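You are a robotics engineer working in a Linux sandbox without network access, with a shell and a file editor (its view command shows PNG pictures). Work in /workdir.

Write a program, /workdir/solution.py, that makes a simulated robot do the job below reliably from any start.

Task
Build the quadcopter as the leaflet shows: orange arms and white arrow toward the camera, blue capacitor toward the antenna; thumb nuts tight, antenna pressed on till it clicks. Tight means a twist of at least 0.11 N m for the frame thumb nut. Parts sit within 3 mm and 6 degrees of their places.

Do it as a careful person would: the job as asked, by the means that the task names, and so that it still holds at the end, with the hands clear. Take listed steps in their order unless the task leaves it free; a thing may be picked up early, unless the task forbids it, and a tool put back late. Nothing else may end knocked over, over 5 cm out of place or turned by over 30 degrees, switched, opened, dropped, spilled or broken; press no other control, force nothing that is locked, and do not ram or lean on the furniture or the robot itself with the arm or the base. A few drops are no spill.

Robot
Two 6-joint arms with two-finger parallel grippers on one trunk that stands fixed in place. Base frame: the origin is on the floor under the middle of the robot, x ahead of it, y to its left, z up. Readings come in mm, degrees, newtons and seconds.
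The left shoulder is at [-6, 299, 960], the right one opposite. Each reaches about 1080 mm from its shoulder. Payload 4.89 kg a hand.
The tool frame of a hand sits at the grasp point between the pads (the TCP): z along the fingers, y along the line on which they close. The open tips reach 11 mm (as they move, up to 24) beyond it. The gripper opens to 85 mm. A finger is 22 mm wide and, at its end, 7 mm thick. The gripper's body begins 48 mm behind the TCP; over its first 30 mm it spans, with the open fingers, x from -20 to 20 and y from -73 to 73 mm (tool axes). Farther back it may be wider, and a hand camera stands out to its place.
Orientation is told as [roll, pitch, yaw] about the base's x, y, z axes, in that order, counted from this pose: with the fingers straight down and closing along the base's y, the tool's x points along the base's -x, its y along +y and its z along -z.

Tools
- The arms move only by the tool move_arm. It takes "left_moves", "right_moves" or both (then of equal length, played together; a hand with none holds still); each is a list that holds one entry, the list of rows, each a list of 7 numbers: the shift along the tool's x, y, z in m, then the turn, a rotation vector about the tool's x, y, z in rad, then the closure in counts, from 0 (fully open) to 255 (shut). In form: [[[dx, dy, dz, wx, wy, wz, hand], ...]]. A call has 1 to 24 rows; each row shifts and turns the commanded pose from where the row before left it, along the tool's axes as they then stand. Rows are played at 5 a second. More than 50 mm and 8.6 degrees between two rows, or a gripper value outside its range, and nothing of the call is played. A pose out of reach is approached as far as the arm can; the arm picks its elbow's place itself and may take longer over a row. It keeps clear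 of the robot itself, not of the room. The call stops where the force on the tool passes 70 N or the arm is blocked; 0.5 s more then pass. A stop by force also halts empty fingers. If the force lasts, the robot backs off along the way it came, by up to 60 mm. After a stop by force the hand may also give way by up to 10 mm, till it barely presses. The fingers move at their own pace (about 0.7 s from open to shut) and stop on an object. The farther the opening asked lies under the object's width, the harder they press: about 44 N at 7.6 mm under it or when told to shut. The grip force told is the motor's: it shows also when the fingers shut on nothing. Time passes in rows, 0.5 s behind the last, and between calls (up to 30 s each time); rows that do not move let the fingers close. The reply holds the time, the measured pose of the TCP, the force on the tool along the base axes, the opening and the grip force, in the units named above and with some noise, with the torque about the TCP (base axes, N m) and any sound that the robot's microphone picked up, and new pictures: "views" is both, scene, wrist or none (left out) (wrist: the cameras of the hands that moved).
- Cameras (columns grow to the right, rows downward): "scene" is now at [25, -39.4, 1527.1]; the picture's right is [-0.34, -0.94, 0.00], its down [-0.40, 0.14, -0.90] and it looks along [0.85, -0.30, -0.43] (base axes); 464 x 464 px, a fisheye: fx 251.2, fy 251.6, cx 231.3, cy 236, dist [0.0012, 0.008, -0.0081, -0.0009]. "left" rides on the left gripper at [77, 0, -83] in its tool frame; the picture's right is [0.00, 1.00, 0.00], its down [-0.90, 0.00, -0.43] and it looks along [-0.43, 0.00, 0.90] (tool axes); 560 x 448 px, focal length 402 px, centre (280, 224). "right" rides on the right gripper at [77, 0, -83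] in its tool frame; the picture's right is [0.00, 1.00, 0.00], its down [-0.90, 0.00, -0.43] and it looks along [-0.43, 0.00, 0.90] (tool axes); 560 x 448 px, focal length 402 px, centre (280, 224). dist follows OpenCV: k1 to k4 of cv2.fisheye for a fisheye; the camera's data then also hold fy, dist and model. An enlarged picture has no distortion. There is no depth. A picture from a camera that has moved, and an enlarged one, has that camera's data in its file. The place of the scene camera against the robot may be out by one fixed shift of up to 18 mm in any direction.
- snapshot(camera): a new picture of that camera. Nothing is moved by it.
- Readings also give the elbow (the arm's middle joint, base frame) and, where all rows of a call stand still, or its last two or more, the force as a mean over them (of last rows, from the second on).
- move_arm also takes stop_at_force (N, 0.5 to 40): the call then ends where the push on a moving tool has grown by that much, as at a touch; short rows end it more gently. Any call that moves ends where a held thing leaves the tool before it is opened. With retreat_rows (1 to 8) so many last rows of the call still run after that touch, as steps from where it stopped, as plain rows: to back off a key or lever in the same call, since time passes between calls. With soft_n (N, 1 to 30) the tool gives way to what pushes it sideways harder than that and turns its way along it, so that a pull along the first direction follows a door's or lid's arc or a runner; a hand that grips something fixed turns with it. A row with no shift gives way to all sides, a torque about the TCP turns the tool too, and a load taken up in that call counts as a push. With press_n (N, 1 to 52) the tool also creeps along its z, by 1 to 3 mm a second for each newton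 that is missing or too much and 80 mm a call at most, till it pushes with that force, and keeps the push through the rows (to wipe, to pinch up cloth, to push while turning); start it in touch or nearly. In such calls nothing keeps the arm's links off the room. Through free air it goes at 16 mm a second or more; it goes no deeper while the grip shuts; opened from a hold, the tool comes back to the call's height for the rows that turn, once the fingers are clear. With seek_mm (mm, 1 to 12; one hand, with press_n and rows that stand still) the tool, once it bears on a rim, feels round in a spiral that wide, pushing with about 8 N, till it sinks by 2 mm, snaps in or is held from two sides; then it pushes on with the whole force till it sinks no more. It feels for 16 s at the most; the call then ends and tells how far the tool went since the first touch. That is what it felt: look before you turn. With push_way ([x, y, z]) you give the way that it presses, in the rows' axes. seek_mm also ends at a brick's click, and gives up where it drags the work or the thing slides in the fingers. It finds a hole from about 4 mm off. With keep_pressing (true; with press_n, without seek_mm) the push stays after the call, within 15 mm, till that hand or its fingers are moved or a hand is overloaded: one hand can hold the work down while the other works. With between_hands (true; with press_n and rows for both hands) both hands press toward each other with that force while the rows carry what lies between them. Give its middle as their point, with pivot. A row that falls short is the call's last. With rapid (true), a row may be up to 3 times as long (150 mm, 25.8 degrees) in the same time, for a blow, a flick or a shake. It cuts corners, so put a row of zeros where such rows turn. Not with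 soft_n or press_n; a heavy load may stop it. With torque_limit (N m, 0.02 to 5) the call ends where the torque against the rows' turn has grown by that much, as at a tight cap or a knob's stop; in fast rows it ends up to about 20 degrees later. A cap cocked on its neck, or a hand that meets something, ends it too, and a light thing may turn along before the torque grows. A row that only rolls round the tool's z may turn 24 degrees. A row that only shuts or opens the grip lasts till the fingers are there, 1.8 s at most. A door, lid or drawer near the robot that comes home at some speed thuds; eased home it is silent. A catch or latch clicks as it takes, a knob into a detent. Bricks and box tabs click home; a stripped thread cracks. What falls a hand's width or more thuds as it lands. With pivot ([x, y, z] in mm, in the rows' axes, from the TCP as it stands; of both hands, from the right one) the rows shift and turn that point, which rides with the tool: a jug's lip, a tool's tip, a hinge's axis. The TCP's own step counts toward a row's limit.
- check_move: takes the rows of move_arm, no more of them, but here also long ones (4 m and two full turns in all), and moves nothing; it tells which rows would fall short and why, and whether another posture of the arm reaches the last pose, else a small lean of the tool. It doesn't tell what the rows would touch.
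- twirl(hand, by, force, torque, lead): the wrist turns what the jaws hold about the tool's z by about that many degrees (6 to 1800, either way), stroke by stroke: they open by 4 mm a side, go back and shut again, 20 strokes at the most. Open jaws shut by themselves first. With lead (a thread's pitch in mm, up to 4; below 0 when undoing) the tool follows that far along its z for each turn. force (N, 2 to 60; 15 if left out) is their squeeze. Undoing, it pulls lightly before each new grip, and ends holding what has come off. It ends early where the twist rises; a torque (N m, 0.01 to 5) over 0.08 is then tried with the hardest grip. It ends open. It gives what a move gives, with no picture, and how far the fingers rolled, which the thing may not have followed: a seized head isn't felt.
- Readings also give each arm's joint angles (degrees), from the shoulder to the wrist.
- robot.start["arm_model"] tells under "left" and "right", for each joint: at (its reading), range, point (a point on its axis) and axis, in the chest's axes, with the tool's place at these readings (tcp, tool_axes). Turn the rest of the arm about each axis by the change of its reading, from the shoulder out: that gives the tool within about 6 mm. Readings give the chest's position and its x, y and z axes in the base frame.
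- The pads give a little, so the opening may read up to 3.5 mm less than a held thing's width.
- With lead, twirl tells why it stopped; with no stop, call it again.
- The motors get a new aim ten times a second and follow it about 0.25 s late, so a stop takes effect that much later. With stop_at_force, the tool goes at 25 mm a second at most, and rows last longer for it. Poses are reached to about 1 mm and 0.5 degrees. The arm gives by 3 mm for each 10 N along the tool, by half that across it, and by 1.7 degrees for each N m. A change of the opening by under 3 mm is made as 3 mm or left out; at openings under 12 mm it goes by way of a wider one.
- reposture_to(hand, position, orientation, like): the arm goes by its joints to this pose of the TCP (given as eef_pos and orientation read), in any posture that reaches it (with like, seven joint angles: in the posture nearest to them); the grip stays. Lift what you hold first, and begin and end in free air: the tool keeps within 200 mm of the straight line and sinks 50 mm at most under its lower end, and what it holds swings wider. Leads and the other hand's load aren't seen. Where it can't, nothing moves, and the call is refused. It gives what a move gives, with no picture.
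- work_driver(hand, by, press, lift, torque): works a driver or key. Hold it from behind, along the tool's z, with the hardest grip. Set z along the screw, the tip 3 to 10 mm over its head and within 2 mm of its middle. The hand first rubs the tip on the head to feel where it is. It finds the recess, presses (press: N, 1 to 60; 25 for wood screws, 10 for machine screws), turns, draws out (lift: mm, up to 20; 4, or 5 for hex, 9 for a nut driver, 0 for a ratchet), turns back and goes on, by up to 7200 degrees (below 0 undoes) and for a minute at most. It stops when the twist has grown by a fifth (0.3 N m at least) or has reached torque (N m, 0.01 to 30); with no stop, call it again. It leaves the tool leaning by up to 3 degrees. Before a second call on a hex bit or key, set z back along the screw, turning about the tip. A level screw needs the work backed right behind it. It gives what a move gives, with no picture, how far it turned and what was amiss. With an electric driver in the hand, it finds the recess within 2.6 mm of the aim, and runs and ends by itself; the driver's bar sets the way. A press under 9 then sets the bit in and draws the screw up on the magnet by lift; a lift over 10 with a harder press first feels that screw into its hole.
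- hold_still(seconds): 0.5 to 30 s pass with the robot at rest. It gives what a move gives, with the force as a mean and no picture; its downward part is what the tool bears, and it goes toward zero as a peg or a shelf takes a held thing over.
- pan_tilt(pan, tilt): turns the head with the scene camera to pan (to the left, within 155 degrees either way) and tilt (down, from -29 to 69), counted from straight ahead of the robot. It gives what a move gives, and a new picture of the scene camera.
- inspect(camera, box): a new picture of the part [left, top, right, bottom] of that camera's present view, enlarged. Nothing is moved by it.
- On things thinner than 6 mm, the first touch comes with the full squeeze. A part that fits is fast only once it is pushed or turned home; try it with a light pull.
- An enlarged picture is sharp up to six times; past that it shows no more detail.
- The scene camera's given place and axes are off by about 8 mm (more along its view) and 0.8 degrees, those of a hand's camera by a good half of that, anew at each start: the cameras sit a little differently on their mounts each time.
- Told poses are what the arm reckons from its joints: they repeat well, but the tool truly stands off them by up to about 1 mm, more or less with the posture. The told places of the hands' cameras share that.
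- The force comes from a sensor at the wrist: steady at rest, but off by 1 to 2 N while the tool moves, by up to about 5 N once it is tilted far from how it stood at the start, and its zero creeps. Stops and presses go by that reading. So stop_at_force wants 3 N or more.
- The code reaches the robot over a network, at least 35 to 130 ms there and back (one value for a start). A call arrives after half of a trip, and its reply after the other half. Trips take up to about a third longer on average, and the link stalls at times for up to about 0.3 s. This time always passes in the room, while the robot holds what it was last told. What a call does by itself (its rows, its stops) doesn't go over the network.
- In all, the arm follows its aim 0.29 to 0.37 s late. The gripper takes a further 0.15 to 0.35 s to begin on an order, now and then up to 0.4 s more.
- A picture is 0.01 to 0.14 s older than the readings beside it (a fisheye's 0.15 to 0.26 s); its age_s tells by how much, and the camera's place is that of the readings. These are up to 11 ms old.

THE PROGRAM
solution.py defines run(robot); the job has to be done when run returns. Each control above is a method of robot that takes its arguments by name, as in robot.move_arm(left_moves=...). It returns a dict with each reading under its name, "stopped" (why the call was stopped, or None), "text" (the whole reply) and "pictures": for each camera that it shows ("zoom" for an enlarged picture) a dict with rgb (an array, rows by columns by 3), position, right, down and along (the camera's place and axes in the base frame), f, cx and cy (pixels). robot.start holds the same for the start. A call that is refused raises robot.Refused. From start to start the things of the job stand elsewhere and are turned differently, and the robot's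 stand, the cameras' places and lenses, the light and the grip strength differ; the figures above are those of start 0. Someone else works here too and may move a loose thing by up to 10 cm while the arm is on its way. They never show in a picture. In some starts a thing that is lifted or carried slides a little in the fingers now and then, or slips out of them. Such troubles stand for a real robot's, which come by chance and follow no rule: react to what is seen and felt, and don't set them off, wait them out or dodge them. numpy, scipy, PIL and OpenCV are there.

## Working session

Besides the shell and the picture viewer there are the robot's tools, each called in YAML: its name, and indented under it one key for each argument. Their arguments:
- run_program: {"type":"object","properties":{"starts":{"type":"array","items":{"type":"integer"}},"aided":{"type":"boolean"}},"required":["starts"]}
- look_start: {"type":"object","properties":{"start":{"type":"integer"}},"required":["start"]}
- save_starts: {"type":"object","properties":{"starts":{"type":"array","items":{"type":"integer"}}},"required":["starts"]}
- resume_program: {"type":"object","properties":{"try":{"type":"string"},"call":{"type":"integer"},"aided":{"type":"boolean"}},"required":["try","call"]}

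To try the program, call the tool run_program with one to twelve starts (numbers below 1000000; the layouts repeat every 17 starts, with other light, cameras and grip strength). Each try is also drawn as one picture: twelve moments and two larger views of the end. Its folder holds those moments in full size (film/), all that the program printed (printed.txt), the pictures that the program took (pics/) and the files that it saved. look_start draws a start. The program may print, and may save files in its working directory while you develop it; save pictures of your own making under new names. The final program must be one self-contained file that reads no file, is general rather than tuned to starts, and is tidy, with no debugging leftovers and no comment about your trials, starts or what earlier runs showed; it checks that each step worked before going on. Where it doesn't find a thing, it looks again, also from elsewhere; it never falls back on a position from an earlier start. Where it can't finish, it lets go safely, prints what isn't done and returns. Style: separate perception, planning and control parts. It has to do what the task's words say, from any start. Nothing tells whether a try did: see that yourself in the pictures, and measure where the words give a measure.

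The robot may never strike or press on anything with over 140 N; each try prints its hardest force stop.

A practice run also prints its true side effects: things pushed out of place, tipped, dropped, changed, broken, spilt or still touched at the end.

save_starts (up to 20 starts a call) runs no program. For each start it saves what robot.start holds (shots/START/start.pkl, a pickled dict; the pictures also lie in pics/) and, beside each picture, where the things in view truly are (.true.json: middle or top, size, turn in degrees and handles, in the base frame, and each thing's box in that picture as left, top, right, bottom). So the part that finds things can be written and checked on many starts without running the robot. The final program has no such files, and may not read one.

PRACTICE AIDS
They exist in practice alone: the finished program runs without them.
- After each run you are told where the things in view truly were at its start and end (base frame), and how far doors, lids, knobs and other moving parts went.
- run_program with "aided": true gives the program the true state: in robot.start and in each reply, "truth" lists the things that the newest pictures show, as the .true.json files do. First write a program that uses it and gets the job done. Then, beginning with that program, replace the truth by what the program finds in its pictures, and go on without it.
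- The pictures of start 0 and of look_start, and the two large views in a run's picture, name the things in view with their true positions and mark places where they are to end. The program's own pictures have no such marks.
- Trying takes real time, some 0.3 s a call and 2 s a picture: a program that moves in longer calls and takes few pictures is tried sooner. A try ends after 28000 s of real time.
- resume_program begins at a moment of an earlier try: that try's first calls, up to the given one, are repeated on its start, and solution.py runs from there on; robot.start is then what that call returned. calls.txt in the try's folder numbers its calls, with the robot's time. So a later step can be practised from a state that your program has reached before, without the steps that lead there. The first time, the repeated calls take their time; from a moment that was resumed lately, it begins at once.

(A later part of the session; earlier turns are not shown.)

```bash
cd /workdir && cat src/b_shapes.py src/bb_kinds.py
```

```text
# ======================================================================================================
# Shapes: every thing is a set of convex, coloured pieces
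# ======================================================================================================

TABLE_Z = 740.0
TRAY_FLOOR = 4.0
CORNERS = [(1, 1), (1, -1), (-1, -1), (-1, 1)]
STUDS = [(32.0 * a, 21.0 * b) for a, b in CORNERS]
STACK_PINS = [(15.25 * a, 15.25 * b) for a, b in CORNERS]
CAMERA_PINS = [(62.0, 11.5), (62.0, -11.5)]
SOCKET = (-82.0, 0.0)
STUD_TOP = 55.0
PEG_SPACING = 15.0


class Piece:
    """A convex solid of one colour. Holes are convex outlines that run through it along z."""

    def __init__(self, vertices, colour, holes=(), traced=True):
        self.vertices = np.asarray(vertices, float)
        self.colour = colour
        self.holes = [np.asarray(hole, float) for hole in holes]
        self.traced = traced and colour != "metal"
        hull = ConvexHull(self.vertices)
        self.triangles = self.vertices[hull.simplices]
        self.planes = np.unique(hull.equations.round(5), axis=0)
        self.hole_planes = [ConvexHull(hole).equations for hole in self.holes]
        self.low, self.high = self.vertices.min(0), self.vertices.max(0)
        self.centre = (self.low + self.high) / 2
        self.radius = np.linalg.norm(self.vertices - self.centre, axis=1).max()

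    def moved(self, frame, traced=True):
        """The piece at another pose, which has to be upright if the piece has holes."""
        holes = [place(frame, at_height(hole, 0))[:, :2] for hole in self.holes]
        return Piece(place(frame, self.vertices), self.colour, holes, self.traced and traced)

    def entry(self, origin, rays):
        """How far along each unit ray the piece is met; infinite where it is missed."""
        result = np.full(len(rays), np.inf)
        offset = self.centre - origin
        near = np.flatnonzero((rays @ offset) ** 2 >= offset @ offset - self.radius ** 2)
        if not len(near):
            return result
        rays = rays[near]
        slope = rays @ self.planes[:, :3].T
        slope[np.abs(slope) < 1e-9] = 1e-9
        reach = -(self.planes[:, :3] @ origin + self.planes[:, 3]) / slope
        enters = np.where(slope < 0, reach, -np.inf).max(1)
        hit = (enters < np.where(slope > 0, reach, np.inf).min(1)) & (enters > 0)
        for planes in self.hole_planes:
            through = hit.copy()
            for z in (self.low[2], self.high[2]):
                spot = origin[:2] + rays[:, :2] * ((z - origin[2]) / (rays[:, 2:] + 1e-12))
                through &= (spot @ planes[:, :2].T + planes[:, 2]).max(1) < 0
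            hit &= ~through
        result[near[hit]] = enters[hit]
        return result

    def surface(self, spacing):
        """Points spread over the piece's faces."""
        points = [self.vertices]
        for a, b, c in self.triangles:
            steps = int(max(np.linalg.norm(b - a), np.linalg.norm(c - a), np.linalg.norm(c - b)) / spacing) + 1
            u, v = np.mgrid[:steps + 1, :steps + 1].reshape(2, -1) / steps
            inside = u + v <= 1 + 1e-9
            points.append(a + u[inside, None] * (b - a) + v[inside, None] * (c - a))
        return thinned(np.vstack(points), spacing * 0.7)


def thinned(points, spacing):
    cells = (points / spacing).round().astype(np.int64) @ (1, 1 << 20, 1 << 40)
    return points[np.unique(cells, return_index=True)[1]]


def circle(diameter, at=(0, 0), sides=20, start=0.0):
    angles = np.radians(start + np.arange(sides) * 360 / sides)
    return np.asarray(at) + diameter / 2 * np.c_[np.cos(angles), np.sin(angles)]


def rectangle(x0, x1, y0, y1):
    return np.array([(x0, y0), (x1, y0), (x1, y1), (x0, y1)], float)


def mirrored(upper_half):
    """A counter-clockwise outline from its corners with y > 0, listed from front to back."""
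    upper_half = np.asarray(upper_half, float)
    return np.vstack([upper_half, upper_half[::-1] * (1, -1)])


def rounded(outline, cut):
    """The outline with each corner bent round, from that far before it to that far behind it."""
    points = []
    cuts = np.broadcast_to(cut, len(outline))
    for before, corner, after, size in zip(np.roll(outline, 1, 0), outline, np.roll(outline, -1, 0), cuts):
        a, b = corner + size * unit(before - corner), corner + size * unit(after - corner)
        points += [(1 - t) ** 2 * a + 2 * t * (1 - t) * corner + t ** 2 * b for t in (0, 1 / 3, 2 / 3, 1)]
    return np.array(points)


def at_height(outline, z):
    return np.c_[outline, np.full(len(outline), float(z))]


def slab(outline, z0, z1, colour, holes=(), traced=True):
    return Piece(np.vstack([at_height(outline, z0), at_height(outline, z1)]), colour, holes, traced)


def box(x0, x1, y0, y1, z0, z1, colour, traced=True):
    return slab(rectangle(x0, x1, min(y0, y1), max(y0, y1)), z0, z1, colour, traced=traced)


def turned(profile, colour, at=(0, 0), traced=True):
    """A round piece from its (diameter, height) pairs."""
    return Piece(np.vstack([at_height(circle(d, at), z) for d, z in profile]), colour, traced=traced)


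def bore(diameter, z, at=(0, 0)):
    """The dark mouth of a deep hole in a face at height z."""
    return turned([(diameter, z - 0.02), (diameter, z + 0.02)], "bore", at)


def arrow(tail, neck, tip, shaft, head, z, colour):
    return [box(tail, neck, -shaft / 2, shaft / 2, z, z + 0.15, colour),
            slab(np.array([(neck, -head / 2), (tip, 0), (neck, head / 2)]), z, z + 0.15, colour)]


def bottom_plate_pieces():
    outline = rounded(mirrored([(78, 17.95), (40, 28.9), (-40, 28.9), (-92.9, 9.95)]), 6.9)
    windows = [rounded(rectangle(-8.1, 8.1, -9.1, 9.1), 4.2), rounded(rectangle(-68.1, -49.9, -5.1, 5.1), 4.2)]
    pieces = [slab(outline, 8.8, 10.8, "black", windows)] + arrow(49, 56, 63.1, 3.4, 9.9, 11.1, "orange")
    for x, y in STUDS:
        peg = (x - np.sign(x) * PEG_SPACING / 2 ** 0.5, y - np.sign(y) * PEG_SPACING / 2 ** 0.5)
        pieces += [turned([(14, 0), (14, 8.8)], "black", (x, y), traced=False),
                   turned([(4, 11), (4, 43.2)], "metal", (x, y)),
                   turned([(4.06, 43.2), (4.06, STUD_TOP - 1.2), (1.9, STUD_TOP)], "steel", (x, y)),
                   turned([(4, 11), (4, 14.3), (2, 15.6)], "metal", peg)]
    pieces += [turned([(3.6, 11), (3.6, 21.5), (1.6, 23)], "metal", at) for at in CAMERA_PINS]
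    return pieces + [turned([(14, 0), (14, 8.8)], "black", (-80, 0), traced=False),
                     slab(circle(11, SOCKET, 6, 30), 11.1, 14.8, "gold"),
                     turned([(6, 14.8), (6, 21.8), (4.6, 22.8)], "gold", SOCKET)]


def motor_arm_pieces(colour):
    motor = (106.5, 0)
    root = rounded(mirrored([(35, 5.6), (10, 6.5), (-20.5, 6.5)]), [0.1, 5, 4.4, 4.4, 5, 0.1])
    sleeve = [at_height(rectangle(35, 63, -6.2, 6.2), z) for z in (0.1, 7)]
    return [slab(root, 0.15, 4.85, "black", [circle(4.45), circle(4.45, (-PEG_SPACING, 0))]),
            box(20, 35, -3.3, 3.3, 4.85, 7, "black"),
            Piece(np.vstack(sleeve + [at_height(rectangle(35.6, 62.4, -5.55, 5.55), 7.8)]), colour),
            slab(mirrored([(82, 6), (63, 5.8)]), 0.15, 4.85, "black"), box(63, 93, -3.3, 3.3, 4.85, 7, "black"),
            slab(np.vstack([[(82, 6), (82, -6)], circle(30, motor)]), 0.15, 4.85, "black"),
            turned([(18, -11), (27.5, -1), (27.5, 0.15)], colour, motor, traced=False),
            turned([(28.2, 4.85), (28.2, 20.6)], "black", motor),
            turned([(28, 20.6), (25, 21.8)], "metal", motor), turned([(5, 21.8), (5, 38)], "metal", motor)]


def clamp_plate_pieces():
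    holes = [circle(4.45, at) for at in STUDS] + [circle(16.2)]
    pieces = [slab(rounded(rectangle(-40.9, 40.9, -28.9, 28.9), 8.8), 0.2, 2.3, "black", holes)]
    for at in STACK_PINS:
        pieces += [slab(circle(5.9, at, 6), 2.5, 5.5, "steel"),
                   turned([(3, 5.5), (3, 22.5), (1.4, 24)], "metal", at)]
    return pieces


def grommets(colour):
    pieces = []
    for at in STACK_PINS:
        pieces += [turned([(6.5, 0), (7.25, 1.2), (7.25, 3.2)], colour, at, traced=False),
                   turned([(7.25, 4.9), (7.25, 6.9), (6.5, 8)], colour, at), bore(3.8, 8, at)]
    return pieces


def speed_controller_pieces():
    can = turned([(8.7, 0), (9.7, 0.6), (9.7, 14.7), (8.7, 15.3)], "blue")
    return grommets("purple") + [
        slab(rounded(rectangle(-20.9, 20.9, -20.9, 20.9), 3.8), 3.3, 4.9, "green"),
        box(-10.4, 10.4, -16.9, 16.9, 4.9, 7.9, "red"), box(-11, 11, -17, 17, 0.2, 3.3, "black", traced=False),
        box(-11.5, 11.5, 17.5, 20.9, 4.9, 5, "metal"), box(-11.5, 11.5, -20.9, -17.5, 4.9, 5, "metal"),
        box(-23, -19, -2.5, 2.5, 4.9, 6, "metal"), can.moved(shift(-38.2, 0, 5.1) @ turn("y", 90))]


def flight_controller_pieces():
    return grommets("yellow") + arrow(2, 10, 18, 3.9, 11.2, 4.95, "white") + [
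        slab(rounded(rectangle(-19.45, 19.45, -19.45, 19.45), 4), 3.3, 4.95, "blue"),
        box(-10, 0, -5, 5, 4.95, 6, "black"), box(-17, -11.8, -8.2, 8.2, 4.95, 5.5, "metal"),
        box(-6, 6, 14, 18.9, 4.95, 7.85, "white"), box(-4.4, 4.4, -19.3, -12.3, 4.95, 8, "metal"),
        box(-11, 11, -15, 15, 0.2, 3.3, "black", traced=False)]


def nose_camera_pieces():
    lens = turned([(13.5, -1), (16, 4), (16, 8.6), (12, 11.3)], "black")
    pieces = [box(-9.9, 7.6, -16, 16, 0, 4.8, "crimson"), box(-8.9, 4.8, -9.4, 9.4, 4.8, 24.6, "black"),
              lens.moved(shift(6, 0, 16.3) @ turn("y", 75))]
    for side in (1, -1):
        pieces += [slab(rounded(rectangle(-10, 6.9, *sorted((9.4 * side, 16 * side))), 1.2), 4.8, 24, "crimson"),
                   bore(4.3, 24, (0, 11.6 * side))]
    return pieces


def standoff_pieces():
    return [turned([(10.2, 0), (11, 0.5), (11, 27.5), (10.2, 28)], "red")]


def top_plate_pieces():
    outline = rounded(mirrored([(67.9, 16.9), (40, 28.9), (-40, 28.9), (-67.9, 16.9)]), 6.8)
    holes = [circle(4.45, at) for at in STUDS]
    holes += [rounded(rectangle(-10.9, 10.9, y - 1.6, y + 1.6), 1.2) for y in (22.5, -22.5)]
    holes += [rounded(rectangle(x - 4.55, x + 4.55, -8.05, 8.05), 3.2) for x in (56.4, -56.4)]
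    return [slab(outline, 0.2, 2.3, "black", holes), box(-45.8, 45.8, -9.9, 9.9, 2.5, 3.75, "grey")]


def nut_pieces():
    return [turned([(13, 0), (13, 2.8)], "gold"), turned([(17.9, 2.8), (17.9, 11.9)], "gold"),
            bore(4.15, 11.9), bore(4.15, 0)]


def antenna_pieces():
    return [turned([(12.5, 0), (12.5, 9)], "gold"), turned([(12, 9), (12, 18), (6, 20)], "black"),
            turned([(5.1, 20), (5.1, 53)], "black"),
            turned([(6.3, 53), (17.7, 57.4), (17.7, 69.9), (14.6, 72)], "red")]


def tray_pieces(length, ribs, pegs=()):
    """A tray whose x axis points away from the robot, with its label at the near side."""
    a, b, rim = 112, length / 2, 10.5
    pieces = [slab(rounded(rectangle(-a, a, -b, b), 8), 0, TRAY_FLOOR, "tray"),
              box(-104, -94, -46, 46, TRAY_FLOOR, TRAY_FLOOR + 0.2, "metal")]
    pieces += [box(4 - a, a - 4, side * (b - 3.5), side * b, TRAY_FLOOR, rim, "tray") for side in (1, -1)]
    pieces += [box(x, x + 3.5, 4 - b, b - 4, TRAY_FLOOR, rim, "tray") for x in (-a, a - 3.5)]
    pieces += [box(x - p, x + p, y - q, y + q, TRAY_FLOOR, top, "tray") for x, y, p, q, top in ribs]
    return pieces + [turned([(4, TRAY_FLOOR), (4, 16)], "tray", at) for at in pegs]


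FINGER_WIDTH = 22.0
FULLY_OPEN = 85.2


def fingertip(opening):
    """How far the fingers' ends lie beyond the TCP."""
    return float(np.interp(opening, [0, 11, 18.5, 32.5, 45, 58.5, 72.5, 85.2],
                           [24.3, 24.6, 24.5, 23.6, 21.9, 19.6, 15.7, 11.1]))


def hand_pieces(opening, closing_to=None):
    """The gripper in its tool frame: two pads, their links, and the housings of the drive and the camera.
    With closing_to, the pads fill the room that they sweep."""
    half, edge = opening / 2, FINGER_WIDTH / 2
    closing_to = opening if closing_to is None else closing_to
    pads, links = [], []
    for side in (1, -1):
        def level(x, inner, outer, z):
            return [(a * x, side * y, z) for a in (1, -1) for y in (inner, outer)]
        tip, root = fingertip(closing_to), fingertip(opening) - 37
        pads.append(Piece(level(edge, closing_to / 2, half + 7, tip) + level(edge, closing_to / 2, half + 14, root),
                          "hand"))
        links.append(Piece(level(14, half + 2, half + 17, root) + level(20, half + 2, half + 31, root - 22)
                           + level(20, 5, half / 2 + 52, -78), "hand"))
    return pads + links + [box(-38, 38, -44, 44, -150, -62, "hand"), box(38, 105, -28, 28, -125, -62, "hand"),
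                           turned([(125, -300), (125, -140)], "hand")]


class Shape:
    """Pieces that belong together."""

    def __init__(self, pieces):
        self.pieces = pieces
        self.vertices = np.vstack([piece.vertices for piece in pieces])
        self.low, self.high = self.vertices.min(0), self.vertices.max(0)
        self.centre = (self.low + self.high) / 2
        self.radius = np.linalg.norm(self.vertices - self.centre, axis=1).max()

    @cached_property
    def skin(self):
        return thinned(np.vstack([piece.surface(1.2) for piece in self.pieces]), 0.8)

    @cached_property
    def rough_skin(self):
        return thinned(self.skin, 4.0)


@dataclass(eq=False)
class Body:
    """A shape at a pose."""
    shape: Shape
    pose: np.ndarray

    @property
    def pieces(self):
        return self.shape.pieces

    @property
    def centre(self):
        return place(self.pose, self.shape.centre)

    def at(self, new_pose):
        return Body(self.shape, new_pose)

    def vertices(self):
        return place(self.pose, self.shape.vertices)

    def crossed_by(self, origin, rays):
        """Whether any of the unit rays, given in the body's frame, comes near it."""
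        offset = self.shape.centre - origin
        return bool(((rays @ offset) ** 2 >= offset @ offset - self.shape.radius ** 2).any())


# ======================================================================================================
# The kit: how each part is gripped, how it may lie, and where it goes
# ======================================================================================================

@dataclass(eq=False)
class Grip:
    tool: np.ndarray    # the tool's pose in the part's frame
    width: float
    cost: float


def grips(width, spots, tilts=(0, 15, 30), sides=(0, 180), bearing=0):
    """Grips that close along the part's y axis, or turned from it by bearing. Each spot is the x and z of the
    fingertips and a cost. The hand may lean by the tilts in the plane of its pads, its camera on either side."""
    found = []
    for (x, z, cost), side, tilt in itertools.product(spots, sides, sorted({*tilts, *(-t for t in tilts)})):
        tips = turn("z", bearing) @ shift(x, 0, z + 6 * np.sin(np.radians(abs(tilt)))) @ turn("z", side)
        tool = tips @ turn("y", tilt) @ FINGERS_DOWN @ shift(z=-fingertip(width))
        found.append(Grip(tool, width, cost + abs(tilt) / 12 + (tilt < 0) * 0.3 + (side != 0) * 0.7))
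    return found


class Kind(Shape):
    """A kind of part. Turns are the moves that leave it looking and fitting the same; rests are the ways in
    which it can lie on a flat floor, the proper one first; slide is how far it goes down over its pins."""

    def __init__(self, name, pieces, key_colour, grip_list=(), slide=0.0, turns=(np.eye(4),), rests=(np.eye(4),)):
        super().__init__(pieces)
        self.name, self.key_colour, self.grips, self.slide, self.turns = name, key_colour, grip_list, slide, turns
        self.rests = [raised(rest, -place(rest, self.vertices)[:, 2].min()) for rest in rests]


HALF_TURNS = [np.eye(4), turn("z", 180)]
ROUND = [turn("z", angle) for angle in range(0, 360, 15)]
STEEP = (0, 15, 30, 45)


def motor_arm(colour):
    return Kind(f"{colour} motor arm", motor_arm_pieces(colour), colour,
                grips(12.4, [(49, -3, 0), (49, 0.8, 0.8)]) + grips(12, [(72, -2, 2.5), (24, 0.8, 2.5)]),
                slide=44, rests=[turn("y", -5.2)])


BOTTOM_PLATE = Kind("bottom plate", bottom_plate_pieces(), "orange", grips(58, [(0, 4, 0), (0, 7, 1)]))
ORANGE_ARM, TEAL_ARM = motor_arm("orange"), motor_arm("teal")
CLAMP_PLATE = Kind("clamp plate", clamp_plate_pieces(), "steel",
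                   grips(58, [(x, z, abs(x) / 12 + cost) for x in (0, 10, -10, 20, -20)
                              for z, cost in ((-3, 0), (-1, 0.6), (0.8, 2.5))], (0, 10, 20, 30), sides=[0]),
                   slide=39, turns=HALF_TURNS)
SPEED_CONTROLLER = Kind("speed controller", speed_controller_pieces(), "red",
                        grips(42, [(x, 1, abs(x) / 6) for x in (0, 7, -7)], (0, 10, 20, 30)), slide=18.5)
FLIGHT_CONTROLLER = Kind("flight controller", flight_controller_pieces(), "blue",
                         grips(39, [(x, 1, abs(x) / 6) for x in (0, 7, -7)], (0, 10, 20, 30))
                         + grips(39, [(0, 1, 0.5), (0, 2.7, 1.5)], (0, 10, 20, 30), bearing=90), slide=10.5)
NOSE_CAMERA = Kind("nose camera", nose_camera_pieces(), "crimson",
                   grips(32, [(-1.5, 6, 0), (-1.5, 11, 0.4), (3, 11, 1)], STEEP), slide=12)
STANDOFF = Kind("standoff", standoff_pieces(), "red", grips(10.5, [(0, 13, 0), (0, 19, 0.8)], STEEP, sides=[0]),
                slide=36.5, turns=ROUND + [shift(z=28) @ turn("x", 180) @ spin for spin in ROUND],
                rests=[np.eye(4), turn("y", 90)])
TOP_PLATE = Kind("top plate", top_plate_pieces(), "grey",
                 grips(58, [(x, z, abs(x) / 15 + cost) for x in (0, 12, -12, 25, -25)
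                            for z, cost in ((-3, 0), (-1, 0.6), (0.8, 2.5))], (0, 10, 20, 30), sides=[0]),
                 slide=8.5, turns=HALF_TURNS)
NUT = Kind("thumb nut", nut_pieces(), "gold", grips(17, [(0, 3, 0), (0, 7.5, 2)], STEEP, sides=[0]),
           slide=6, turns=ROUND)
ANTENNA = Kind("antenna", antenna_pieces(), "red", grips(17.6, [(0, 53, 0)], STEEP, sides=[0]),
               slide=8, turns=ROUND, rests=[np.eye(4), turn("y", 87.5)])

ARM_TRAY = Kind("arm tray", tray_pieces(270, [(x, -4.5, 14, 3.5, 15) for x in (-67.5, -17.5, 32.5, 82.5)]), "tray")
PLATE_TRAY = Kind("plate tray", tray_pieces(280, [(56, y, 17.5, 3.5, 13) for y in (14, -24.5)],
                                            [(-25.5, y) for y in (107.5, 61, 14.5, -31)]), "tray")

# The steps of the leaflet: each part with its seat in the bottom plate's frame.
LEAFLET_STEPS = [
    *[(ORANGE_ARM if x > 0 else TEAL_ARM, shift(x, y, 11) @ turn("z", np.sign(y) * (45 if x > 0 else 135)))
      for x, y in STUDS],
    (CLAMP_PLATE, shift(z=16)),
    (SPEED_CONTROLLER, shift(z=21.5)),
    (FLIGHT_CONTROLLER, shift(z=29.5)),
    (NOSE_CAMERA, shift(CAMERA_PINS[0][0], 0, 11)),
    *[(STANDOFF, shift(x, y, 18.5)) for x, y in STUDS],
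    (TOP_PLATE, shift(z=46.5)),
    *[(NUT, shift(*STUDS[corner], 49)) for corner in (0, 2, 1, 3)],
    (ANTENNA, shift(*SOCKET, 15)),
]
```

```bash
cd /workdir && cat src/c_vision.py src/d_bench.py src/e_kinematics.py
```

```text
# ======================================================================================================
# Perception
# ======================================================================================================

# How the surfaces look once the camera's colour cast is taken out; the first shade is the usual one.
SHADES = {
    "mat": [(78, 118, 97), (42, 68, 55)],
    "tray": [(178, 170, 150), (110, 104, 90)],
    "black": [(55, 56, 58), (28, 29, 30), (85, 86, 90)],
    "grey": [(140, 142, 150)],
    "white": [(225, 226, 225)],
    "steel": [(205, 205, 205), (150, 150, 148)],
    "orange": [(235, 130, 58), (170, 90, 40)],
    "teal": [(55, 180, 185), (35, 125, 128)],
    "red": [(175, 38, 34), (105, 22, 20), (235, 75, 68)],
    "crimson": [(200, 42, 80), (130, 25, 52), (235, 90, 125)],
    "gold": [(190, 150, 45), (115, 90, 25), (250, 228, 120)],
    "yellow": [(230, 195, 60)],
    "purple": [(125, 65, 185), (80, 40, 125)],
    "blue": [(58, 78, 135), (38, 50, 88)],
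    "green": [(55, 112, 75)],
}
ALIKE = [{"gold", "yellow"}, {"mat", "green"}, {"white", "steel", "grey"}]
COLOUR_AXES = np.array([[1 / 3, 1 / 3, 1 / 3], [1, -1, 0], [0.5, 0.5, -1]]) * [[0.6], [1], [1]]


def tone(rgb):
    """Brightness and two colour opponents; their differences do not depend on exposure or colour cast."""
    return np.log(np.asarray(rgb, np.float32) + 12) @ COLOUR_AXES.T.astype(np.float32)


def colour_step(inside, outside):
    """The direction in which the tone changes on passing from the outside colour to the inside one."""
    if "bore" in (inside, outside):
        return np.array([-1.0 if inside == "bore" else 1.0, 0, 0])
    beyond = tone([SHADES["mat"][0], SHADES["tray"][0]]).mean(0) if outside is None else tone(SHADES[outside][0])
    return unit(tone(SHADES[inside][0]) - beyond)


PICTURE = np.array([560.0, 448.0])
FOCAL = 401.5
CAMERA_MOUNT = shift(76.7, 0, -82.9) @ turn("y", -25.5) @ turn("z", 90)


@dataclass
class Eye:
    """What has been learnt about a hand's camera: how it sits on its mount, and its colour cast."""
    error: np.ndarray = field(default_factory=lambda: np.eye(4))
    gains: np.ndarray = field(default_factory=lambda: np.ones(3))


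class View:
    """A picture, the place of the camera that took it, and the hand as it stood in the way."""

    def __init__(self, picture, eye, hand):
        left, _, right = np.linalg.svd(np.stack([picture[k] for k in ("right", "down", "along")], 1))
        self.told = pose(picture["position"], left @ right)
        self.eye = eye
        self.focal = float(picture["f"])
        self.centre = np.array([picture["cx"], picture["cy"]]) - 0.5
        self.rgb = cv2.GaussianBlur(picture["rgb"].astype(np.float32) * np.float32(eye.gains), (0, 0), 0.7)
        self.size = np.array(self.rgb.shape[1::-1])
        self.hand = hand
        self._likeness = None

    @property
    def pose(self):
        return self.told @ self.eye.error

    def project(self, points):
        local = place(inverse(self.pose), points)
        return self.centre + self.focal * local[..., :2] / np.maximum(local[..., 2:], 1.0)

    def rays(self, pixels):
        local = np.concatenate([(pixels - self.centre) / self.focal, np.ones(pixels.shape[:-1] + (1,))], -1)
        return unit(local) @ self.pose[:3, :3].T

    def on_plane(self, pixels, z):
        rays = self.rays(pixels)
        return self.pose[:3, 3] + rays * (z - self.pose[2, 3]) / np.minimum(rays[..., 2:], -1e-3)

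    def holds(self, pixels, border=0):
        return ((pixels >= border) & (pixels <= self.size - 1 - border)).all(-1)

    def cast(self, pixels, bodies):
        """For each pixel: the range of what is met first, and its piece (None where nothing is)."""
        rays = self.rays(pixels)
        nearest, met = np.full(len(rays), np.inf), np.full(len(rays), None, object)
        for body in bodies:
            origin, local = place(inverse(body.pose), self.pose[:3, 3]), rays @ body.pose[:3, :3]
            if not body.crossed_by(origin, local):
                continue
            for piece in body.pieces:
                reach = piece.entry(origin, local)
                closer = reach < nearest
                nearest[closer], met[closer] = reach[closer], piece
        return nearest, met

    def hand_mask(self, margin):
        mask = np.zeros(self.rgb.shape[:2], np.uint8)
        for piece in self.hand.pieces:
            corners = np.clip(self.project(place(self.hand.pose, piece.vertices)), -2e4, 2e4)
            cv2.fillConvexPoly(mask, cv2.convexHull(corners.astype(np.int32)), 1)
        return cv2.dilate(mask, np.ones((2 * margin + 1,) * 2, np.uint8)) > 0

    def likeness(self, colour):
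        """For each pixel, the chance that it shows this colour."""
        if self._likeness is None:
            tones, weights = tone(self.rgb), {}
            for name, shades in SHADES.items():
                gaps = [(((tones - tone(shade)) / (0.17, 0.11, 0.13)) ** 2).sum(-1) for shade in shades]
                weights[name] = (1 + np.min(gaps, 0) / 4) ** -4
            total = sum(weights.values()) + 1e-3
            self._likeness = {name: (weight / total).astype(np.float32) for name, weight in weights.items()}
        return sum(self._likeness[name] for name in next((group for group in ALIKE if colour in group), {colour}))


@dataclass
class Contour:
    """Points of a body's colour edges as one view should show them."""
    points: np.ndarray      # in the body's frame
    normals: np.ndarray     # in the picture, pointing out of the piece
    steps: np.ndarray       # the change of tone to expect
    weights: np.ndarray


def rims(piece, frame, view):
    """The closed lines that may show as edges: each with the sense of its outward normal, and whether it is
    the crease between a plate's lit top and its darker side."""
    pixels = view.project(place(frame, piece.vertices)).astype(np.float32)
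    yield piece.vertices[cv2.convexHull(pixels, returnPoints=False).ravel()], 1, False
    if piece.holes:
        yield piece.vertices[piece.vertices[:, 2] == piece.high[2]], 1, True
    for hole in piece.holes:
        yield at_height(hole, piece.low[2]), -1, False
        yield at_height(hole, piece.high[2]), -1, False
        yield at_height(hole, piece.high[2]), -1, True


def expected_contour(view, body, others=(), spacing=5.0):
    """Walks round each piece and keeps the stretches that are in plain sight and part two colours."""
    points, normals, owners, creases = [], [], [], []
    for piece in (piece for piece in body.pieces if piece.traced):
        for line, sense, crease in rims(piece, body.pose, view):
            line = np.vstack([line, line[:1]])
            pixels = view.project(place(body.pose, line))
            sides = np.diff(pixels, axis=0)
            run = np.r_[0, np.cumsum(np.linalg.norm(sides, axis=1) + 1e-9)]
            count = int(np.clip(run[-1] / spacing, 8, 1500))
            marks = (np.arange(count) + 0.5) * run[-1] / count
            side = np.searchsorted(run, marks) - 1
            share = (marks - run[side]) / (run[side + 1] - run[side])
            area = (pixels[:-1, 0] * sides[:, 1] - pixels[:-1, 1] * sides[:, 0]).sum()
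            points.append(line[side] + share[:, None] * (line[side + 1] - line[side]))
            normals.append(unit(sides[side, ::-1] * (1, -1)) * np.sign(area) * sense)
            owners += [piece] * count
            creases += [crease] * count
    pixels = view.project(place(body.pose, np.vstack(points)))
    shown = view.holds(pixels, 4)
    points, normals, pixels = np.vstack(points)[shown], np.vstack(normals)[shown], pixels[shown]
    owners, creases = np.array(owners, object)[shown], np.array(creases)[shown]
    ranges = np.linalg.norm(place(body.pose, points) - view.pose[:3, 3], axis=1)
    probes = np.vstack([pixels + step * normals for step in (-0.6, 0.6, -2.5, 2.5)])
    reach, met = (a.reshape(4, -1) for a in view.cast(probes, [body, view.hand, *others]))
    keep, steps = [], []
    for i, piece in enumerate(owners):
        inside, outside, deep_inside, far_outside = (None if m is None else m.colour for m in met[:, i])
        plain = met[0, i] is piece and deep_inside == inside and reach[1, i] > ranges[i] - 0.5
        if plain and creases[i] and met[3, i] is piece:
            keep.append(i)
            steps.append((inside, "bore"))
        elif plain and not creases[i] and not {outside, far_outside} & {inside, "metal", "hand"}:
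            keep.append(i)
            steps.append((inside, outside))
    table = {pair: colour_step(*pair) for pair in set(steps)}
    weights = np.minimum(spacing * ranges[keep] / view.focal / 3.0, 1.0)
    return Contour(points[keep], normals[keep], np.array([table[pair] for pair in steps]).reshape(-1, 3), weights)


def find_edges(view, frame, contour, reach):
    """Looks along each normal for the expected change of tone; gives the pixels and which were found."""
    world = place(frame, contour.points)
    pixels = view.project(world)
    scale = view.focal / np.linalg.norm(world - view.pose[:3, 3], axis=1)
    limit = np.maximum(reach * scale, 2.0)
    span = int(min(limit.max(), 70)) + 4
    offsets = np.arange(-span, span + 1)
    profile = 0
    for aside in (-1.5, 0, 1.5):
        middle = pixels + aside * contour.normals[:, ::-1] * (1, -1)
        grid = (middle[:, None] + offsets[:, None] * contour.normals[:, None]).astype(np.float32)
        profile = profile + cv2.remap(view.rgb, grid, None, cv2.INTER_LINEAR, borderMode=cv2.BORDER_REPLICATE) / 3
    along = np.einsum("nkc,nc->nk", tone(profile), contour.steps)
    contrast = along[:, :-4] - along[:, 4:]
    slope = np.linalg.norm(profile[:, 2:] - profile[:, :-2], axis=2)
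    before, here, after, offsets = slope[:, :-2], slope[:, 1:-1], slope[:, 2:], offsets[2:-2]
    valid = (here >= before) & (here > after) & (contrast > 0.07) & (np.abs(offsets) <= limit[:, None])
    merit = valid * np.minimum(contrast, 0.4) * np.exp(-0.7 * (offsets / limit[:, None]) ** 2)
    best = (np.arange(len(merit)), merit.argmax(1))
    bend = np.minimum(before[best] - 2 * here[best] + after[best], -1e-6)
    offset = offsets[best[1]] + np.clip(0.5 * (before[best] - after[best]) / bend, -0.5, 0.5)
    return pixels + offset[:, None] * contour.normals, merit[best] > 0, np.minimum(contrast[best] / 0.25, 1.0)


def edge_terms(view, frame, contour, targets):
    """Edge misses in mm, how they change with a shift and turn of the body and of the camera, and mm per pixel."""
    world = place(frame, contour.points)
    local = (world - view.pose[:3, 3]) @ view.pose[:3, :3]
    pixel_size = local[:, 2] / view.focal
    misses = ((view.project(world) - targets) * contour.normals).sum(1) * pixel_size
    in_camera = np.c_[contour.normals, -(contour.normals * local[:, :2]).sum(1) / local[:, 2]]
    in_world = in_camera @ view.pose[:3, :3].T
    by_body = np.c_[in_world, np.cross(world - frame[:3, 3], in_world)]
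    return misses, by_body, -np.c_[in_camera, np.cross(local, in_camera)], pixel_size


def belief(shifts, turns, axes=np.eye(3)):
    """How firmly a pose is held to its guess, from the doubt in mm along and in degrees about these axes."""
    frame = np.kron(np.eye(2), axes[:3, :3])
    return frame @ np.diag(np.r_[np.broadcast_to(shifts, 3), np.radians(np.broadcast_to(turns, 3))] ** -2.0) @ frame.T


MOUNT_BELIEF = belief((3, 3, 7), 0.5)


def departure(frame, guess):
    return np.r_[frame[:3, 3] - guess[:3, 3], to_vector(frame[:3, :3] @ guess[:3, :3].T)]


@dataclass
class Fit:
    pose: np.ndarray
    support: float      # the share of the expected edges that lie where they should
    length: float       # how much edge that is, in mm
    doubt: np.ndarray   # the standard errors of the pose


def fit_bodies(bodies, views, beliefs, reaches, others=(), calibrate=False):
    """Moves the bodies till their edges match the views. With calibrate, the camera's mount is fitted too."""
    guesses, frames = [body.pose for body in bodies], [body.pose for body in bodies]
    eye = views[0].eye
    prior = block_diag(*beliefs, MOUNT_BELIEF * (1 if calibrate else 1e12))
    for reach in reaches:
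        matches = []
        for view, (k, body) in itertools.product(views, enumerate(bodies)):
            rest = [other.at(frame) for other, frame in zip(bodies, frames) if other is not body]
            contour = expected_contour(view, body.at(frames[k]), [*rest, *others], 5.0 if reach < 1.5 else 8.0)
            if len(contour.points):
                matches.append((view, k, contour, *find_edges(view, frames[k], contour, reach)))
        for narrowing in (0.6, 0.4, 0.3, 0.2, 0.2):
            drift = [departure(frame, guess) for frame, guess in zip(frames, guesses)]
            normal, pull = prior.copy(), prior @ np.r_[np.ravel(drift), departure(eye.error, np.eye(4)) * calibrate]
            agreed, expected = np.zeros(len(bodies)), np.full(len(bodies), 1e-6)
            for view, k, contour, targets, found, clarity in matches:
                misses, by_body, by_camera, pixel_size = edge_terms(view, frames[k], contour, targets)
                noise = np.hypot(0.12, 0.4 * pixel_size)
                weight = found * clarity * contour.weights / (1 + (misses / np.maximum(narrowing * reach, noise)) ** 2)
                jacobian = np.zeros((len(misses), len(prior)))
                jacobian[:, 6 * k:6 * k + 6], jacobian[:, -6:] = by_body, by_camera
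                normal += jacobian.T @ (jacobian * (weight / noise ** 2)[:, None])
                pull += jacobian.T @ (weight / noise ** 2 * misses)
                agreed[k] += contour.weights[found & (np.abs(misses) < 2.5 * noise)].sum()
                expected[k] += contour.weights.sum()
            *steps, mount_step = -np.linalg.solve(normal, pull).reshape(-1, 6)
            frames = [pose(f[:3, 3] + s[:3], from_vector(s[3:]) @ f[:3, :3]) for f, s in zip(frames, steps)]
            if calibrate:
                eye.error = eye.error @ pose(mount_step[:3], from_vector(mount_step[3:]))
    doubts = np.sqrt(np.diag(np.linalg.inv(normal))).reshape(-1, 6)
    return [Fit(f, a / e, 3 * a, d) for f, a, e, d in zip(frames, agreed, expected, doubts)]


def fit_body(body, views, firmness, reaches, others=()):
    return fit_bodies([body], views, [firmness], reaches, others)[0]


@dataclass(eq=False)
class Part(Body):
    """A part of the kit. Its seat is its pose on the bottom plate, once it has been fitted."""
    seat: np.ndarray = None

    @property
    def kind(self):
        return self.shape


class Bench:
    """What is known of the things on the bench."""

    def __init__(self):
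        self.fixtures = []      # the trays and the leaflet
        self.loose = []
        self.fitted = []
        self.plate = None
        self.front = 0.0        # the x of the bench's near edge
        self.drone_shape = BOTTOM_PLATE

    def drone(self):
        return Body(self.drone_shape, self.plate.pose)

    def bodies(self, but=()):
        drone = [] if self.plate is None or self.plate in but else [self.drone()]
        return drone + [body for body in self.fixtures + self.loose if body not in but]

    def add_to_drone(self, part, seat):
        """From now on the part is seen as one with the bottom plate. Arms have too much play to steer by."""
        self.loose.remove(part)
        self.fitted.append(part)
        part.seat = seat
        steady = part.kind not in (ORANGE_ARM, TEAL_ARM)
        self.drone_shape = Shape(self.drone_shape.pieces + [piece.moved(seat, steady) for piece in part.pieces])

    def floor(self, points):
        """The height of the mat, or of a tray's floor, under the points."""
        heights = np.full(np.shape(points)[:-1], TABLE_Z)
        for tray in (body for body in self.fixtures if body.shape in (ARM_TRAY, PLATE_TRAY)):
            local = (np.asarray(points)[..., :2] - tray.pose[:2, 3]) @ tray.pose[:2, :2]
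            heights = np.where((np.abs(local) < tray.shape.high[:2]).all(-1), TABLE_Z + TRAY_FLOOR, heights)
        return heights


# ======================================================================================================
# Planning
# ======================================================================================================

class Kinematics:
    """One arm as a chain of six joints, the last of which rolls the tool about its z axis."""

    ELBOW = 2

    def __init__(self, model, chest):
        self.used = [i for i, (low, high) in enumerate(model["range"]) if high > low]
        self.rest = np.array(model["at"])[self.used]
        self.limits = np.array(model["range"])[self.used] + (4, -4)
        self.limits[self.ELBOW, 0] = 24
        self.points = place(chest, np.array(model["point"])[self.used])
        self.axes = unit(np.array(model["axis"])[self.used] @ chest[:3, :3].T)
        self.tool = chest @ pose(model["tcp"], np.array(model["tool_axes"]).T)
        self.base = self.points[0]

    def chain(self, angles):
        """For rows of joint angles: the tool's poses, and each joint's point and axis."""
        frames, points, axes = np.tile(np.eye(4), (len(angles), 1, 1)), [], []
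        for point, axis, change in zip(self.points, self.axes, np.radians(angles - self.rest).T):
            points.append(frames[:, :3, :3] @ point + frames[:, :3, 3])
            axes.append(frames[:, :3, :3] @ axis)
            step = np.tile(np.eye(4), (len(angles), 1, 1))
            step[:, :3, :3] = from_vector(change[:, None] * axis)
            step[:, :3, 3] = point - step[:, :3, :3] @ point
            frames = frames @ step
        return frames @ self.tool, np.stack(points, 1), np.stack(axes, 1)

    def solve(self, targets):
        """The joint angles for each tool pose, and whether the arm reaches it with room to spare."""
        targets = np.asarray(targets).reshape(-1, 4, 4)
        angles = np.tile(self.rest, (len(targets), 1))
        for _ in range(14):
            tools, points, axes = self.chain(angles)
            along = tools[:, None, :3, 2]
            miss = np.c_[targets[:, :3, 3] - tools[:, :3, 3], 300 * (targets[:, :3, 2] - tools[:, :3, 2])]
            effect = np.concatenate([np.cross(axes, tools[:, None, :3, 3] - points), 300 * np.cross(axes, along)], 2)
            step = np.linalg.solve(effect @ effect.transpose(0, 2, 1) + 30 * np.eye(6), effect @ miss[..., None])
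            step = np.degrees(step[..., 0])
            angles += step / np.maximum(np.abs(step).max(1, keepdims=True) / 25, 1)
            angles[:, :5] = np.clip(angles[:, :5], *self.limits[:5].T)
        across = np.cross(tools[:, :3, 0], targets[:, :3, 0])
        roll = np.arctan2((across * axes[:, 5]).sum(1), (tools[:, :3, 0] * targets[:, :3, 0]).sum(1))
        angles[:, 5] = (angles[:, 5] + np.degrees(roll) + 180) % 360 - 180
        return angles, (np.linalg.norm(miss, axis=1) < 1) & (np.abs(angles[:, 5]) < self.limits[5, 1])

    def reaches(self, targets):
        return self.solve(targets)[1]

    def route(self, start, goal):
        """Poses along the straight line from start to goal, turning the way that the joints allow."""
        first, last = self.solve([start, goal])[0]
        shares = np.linspace(0, 1, int(np.abs(last - first).max() / 30) + 2)[1:-1, None]
        rotations = self.chain(first + shares * (last - first))[0][:, :3, :3] if len(shares) else []
        positions = start[:3, 3] + shares * (goal[:3, 3] - start[:3, 3])
        return [pose(position, rotation) for position, rotation in zip(positions, rotations)] + [goal]
```

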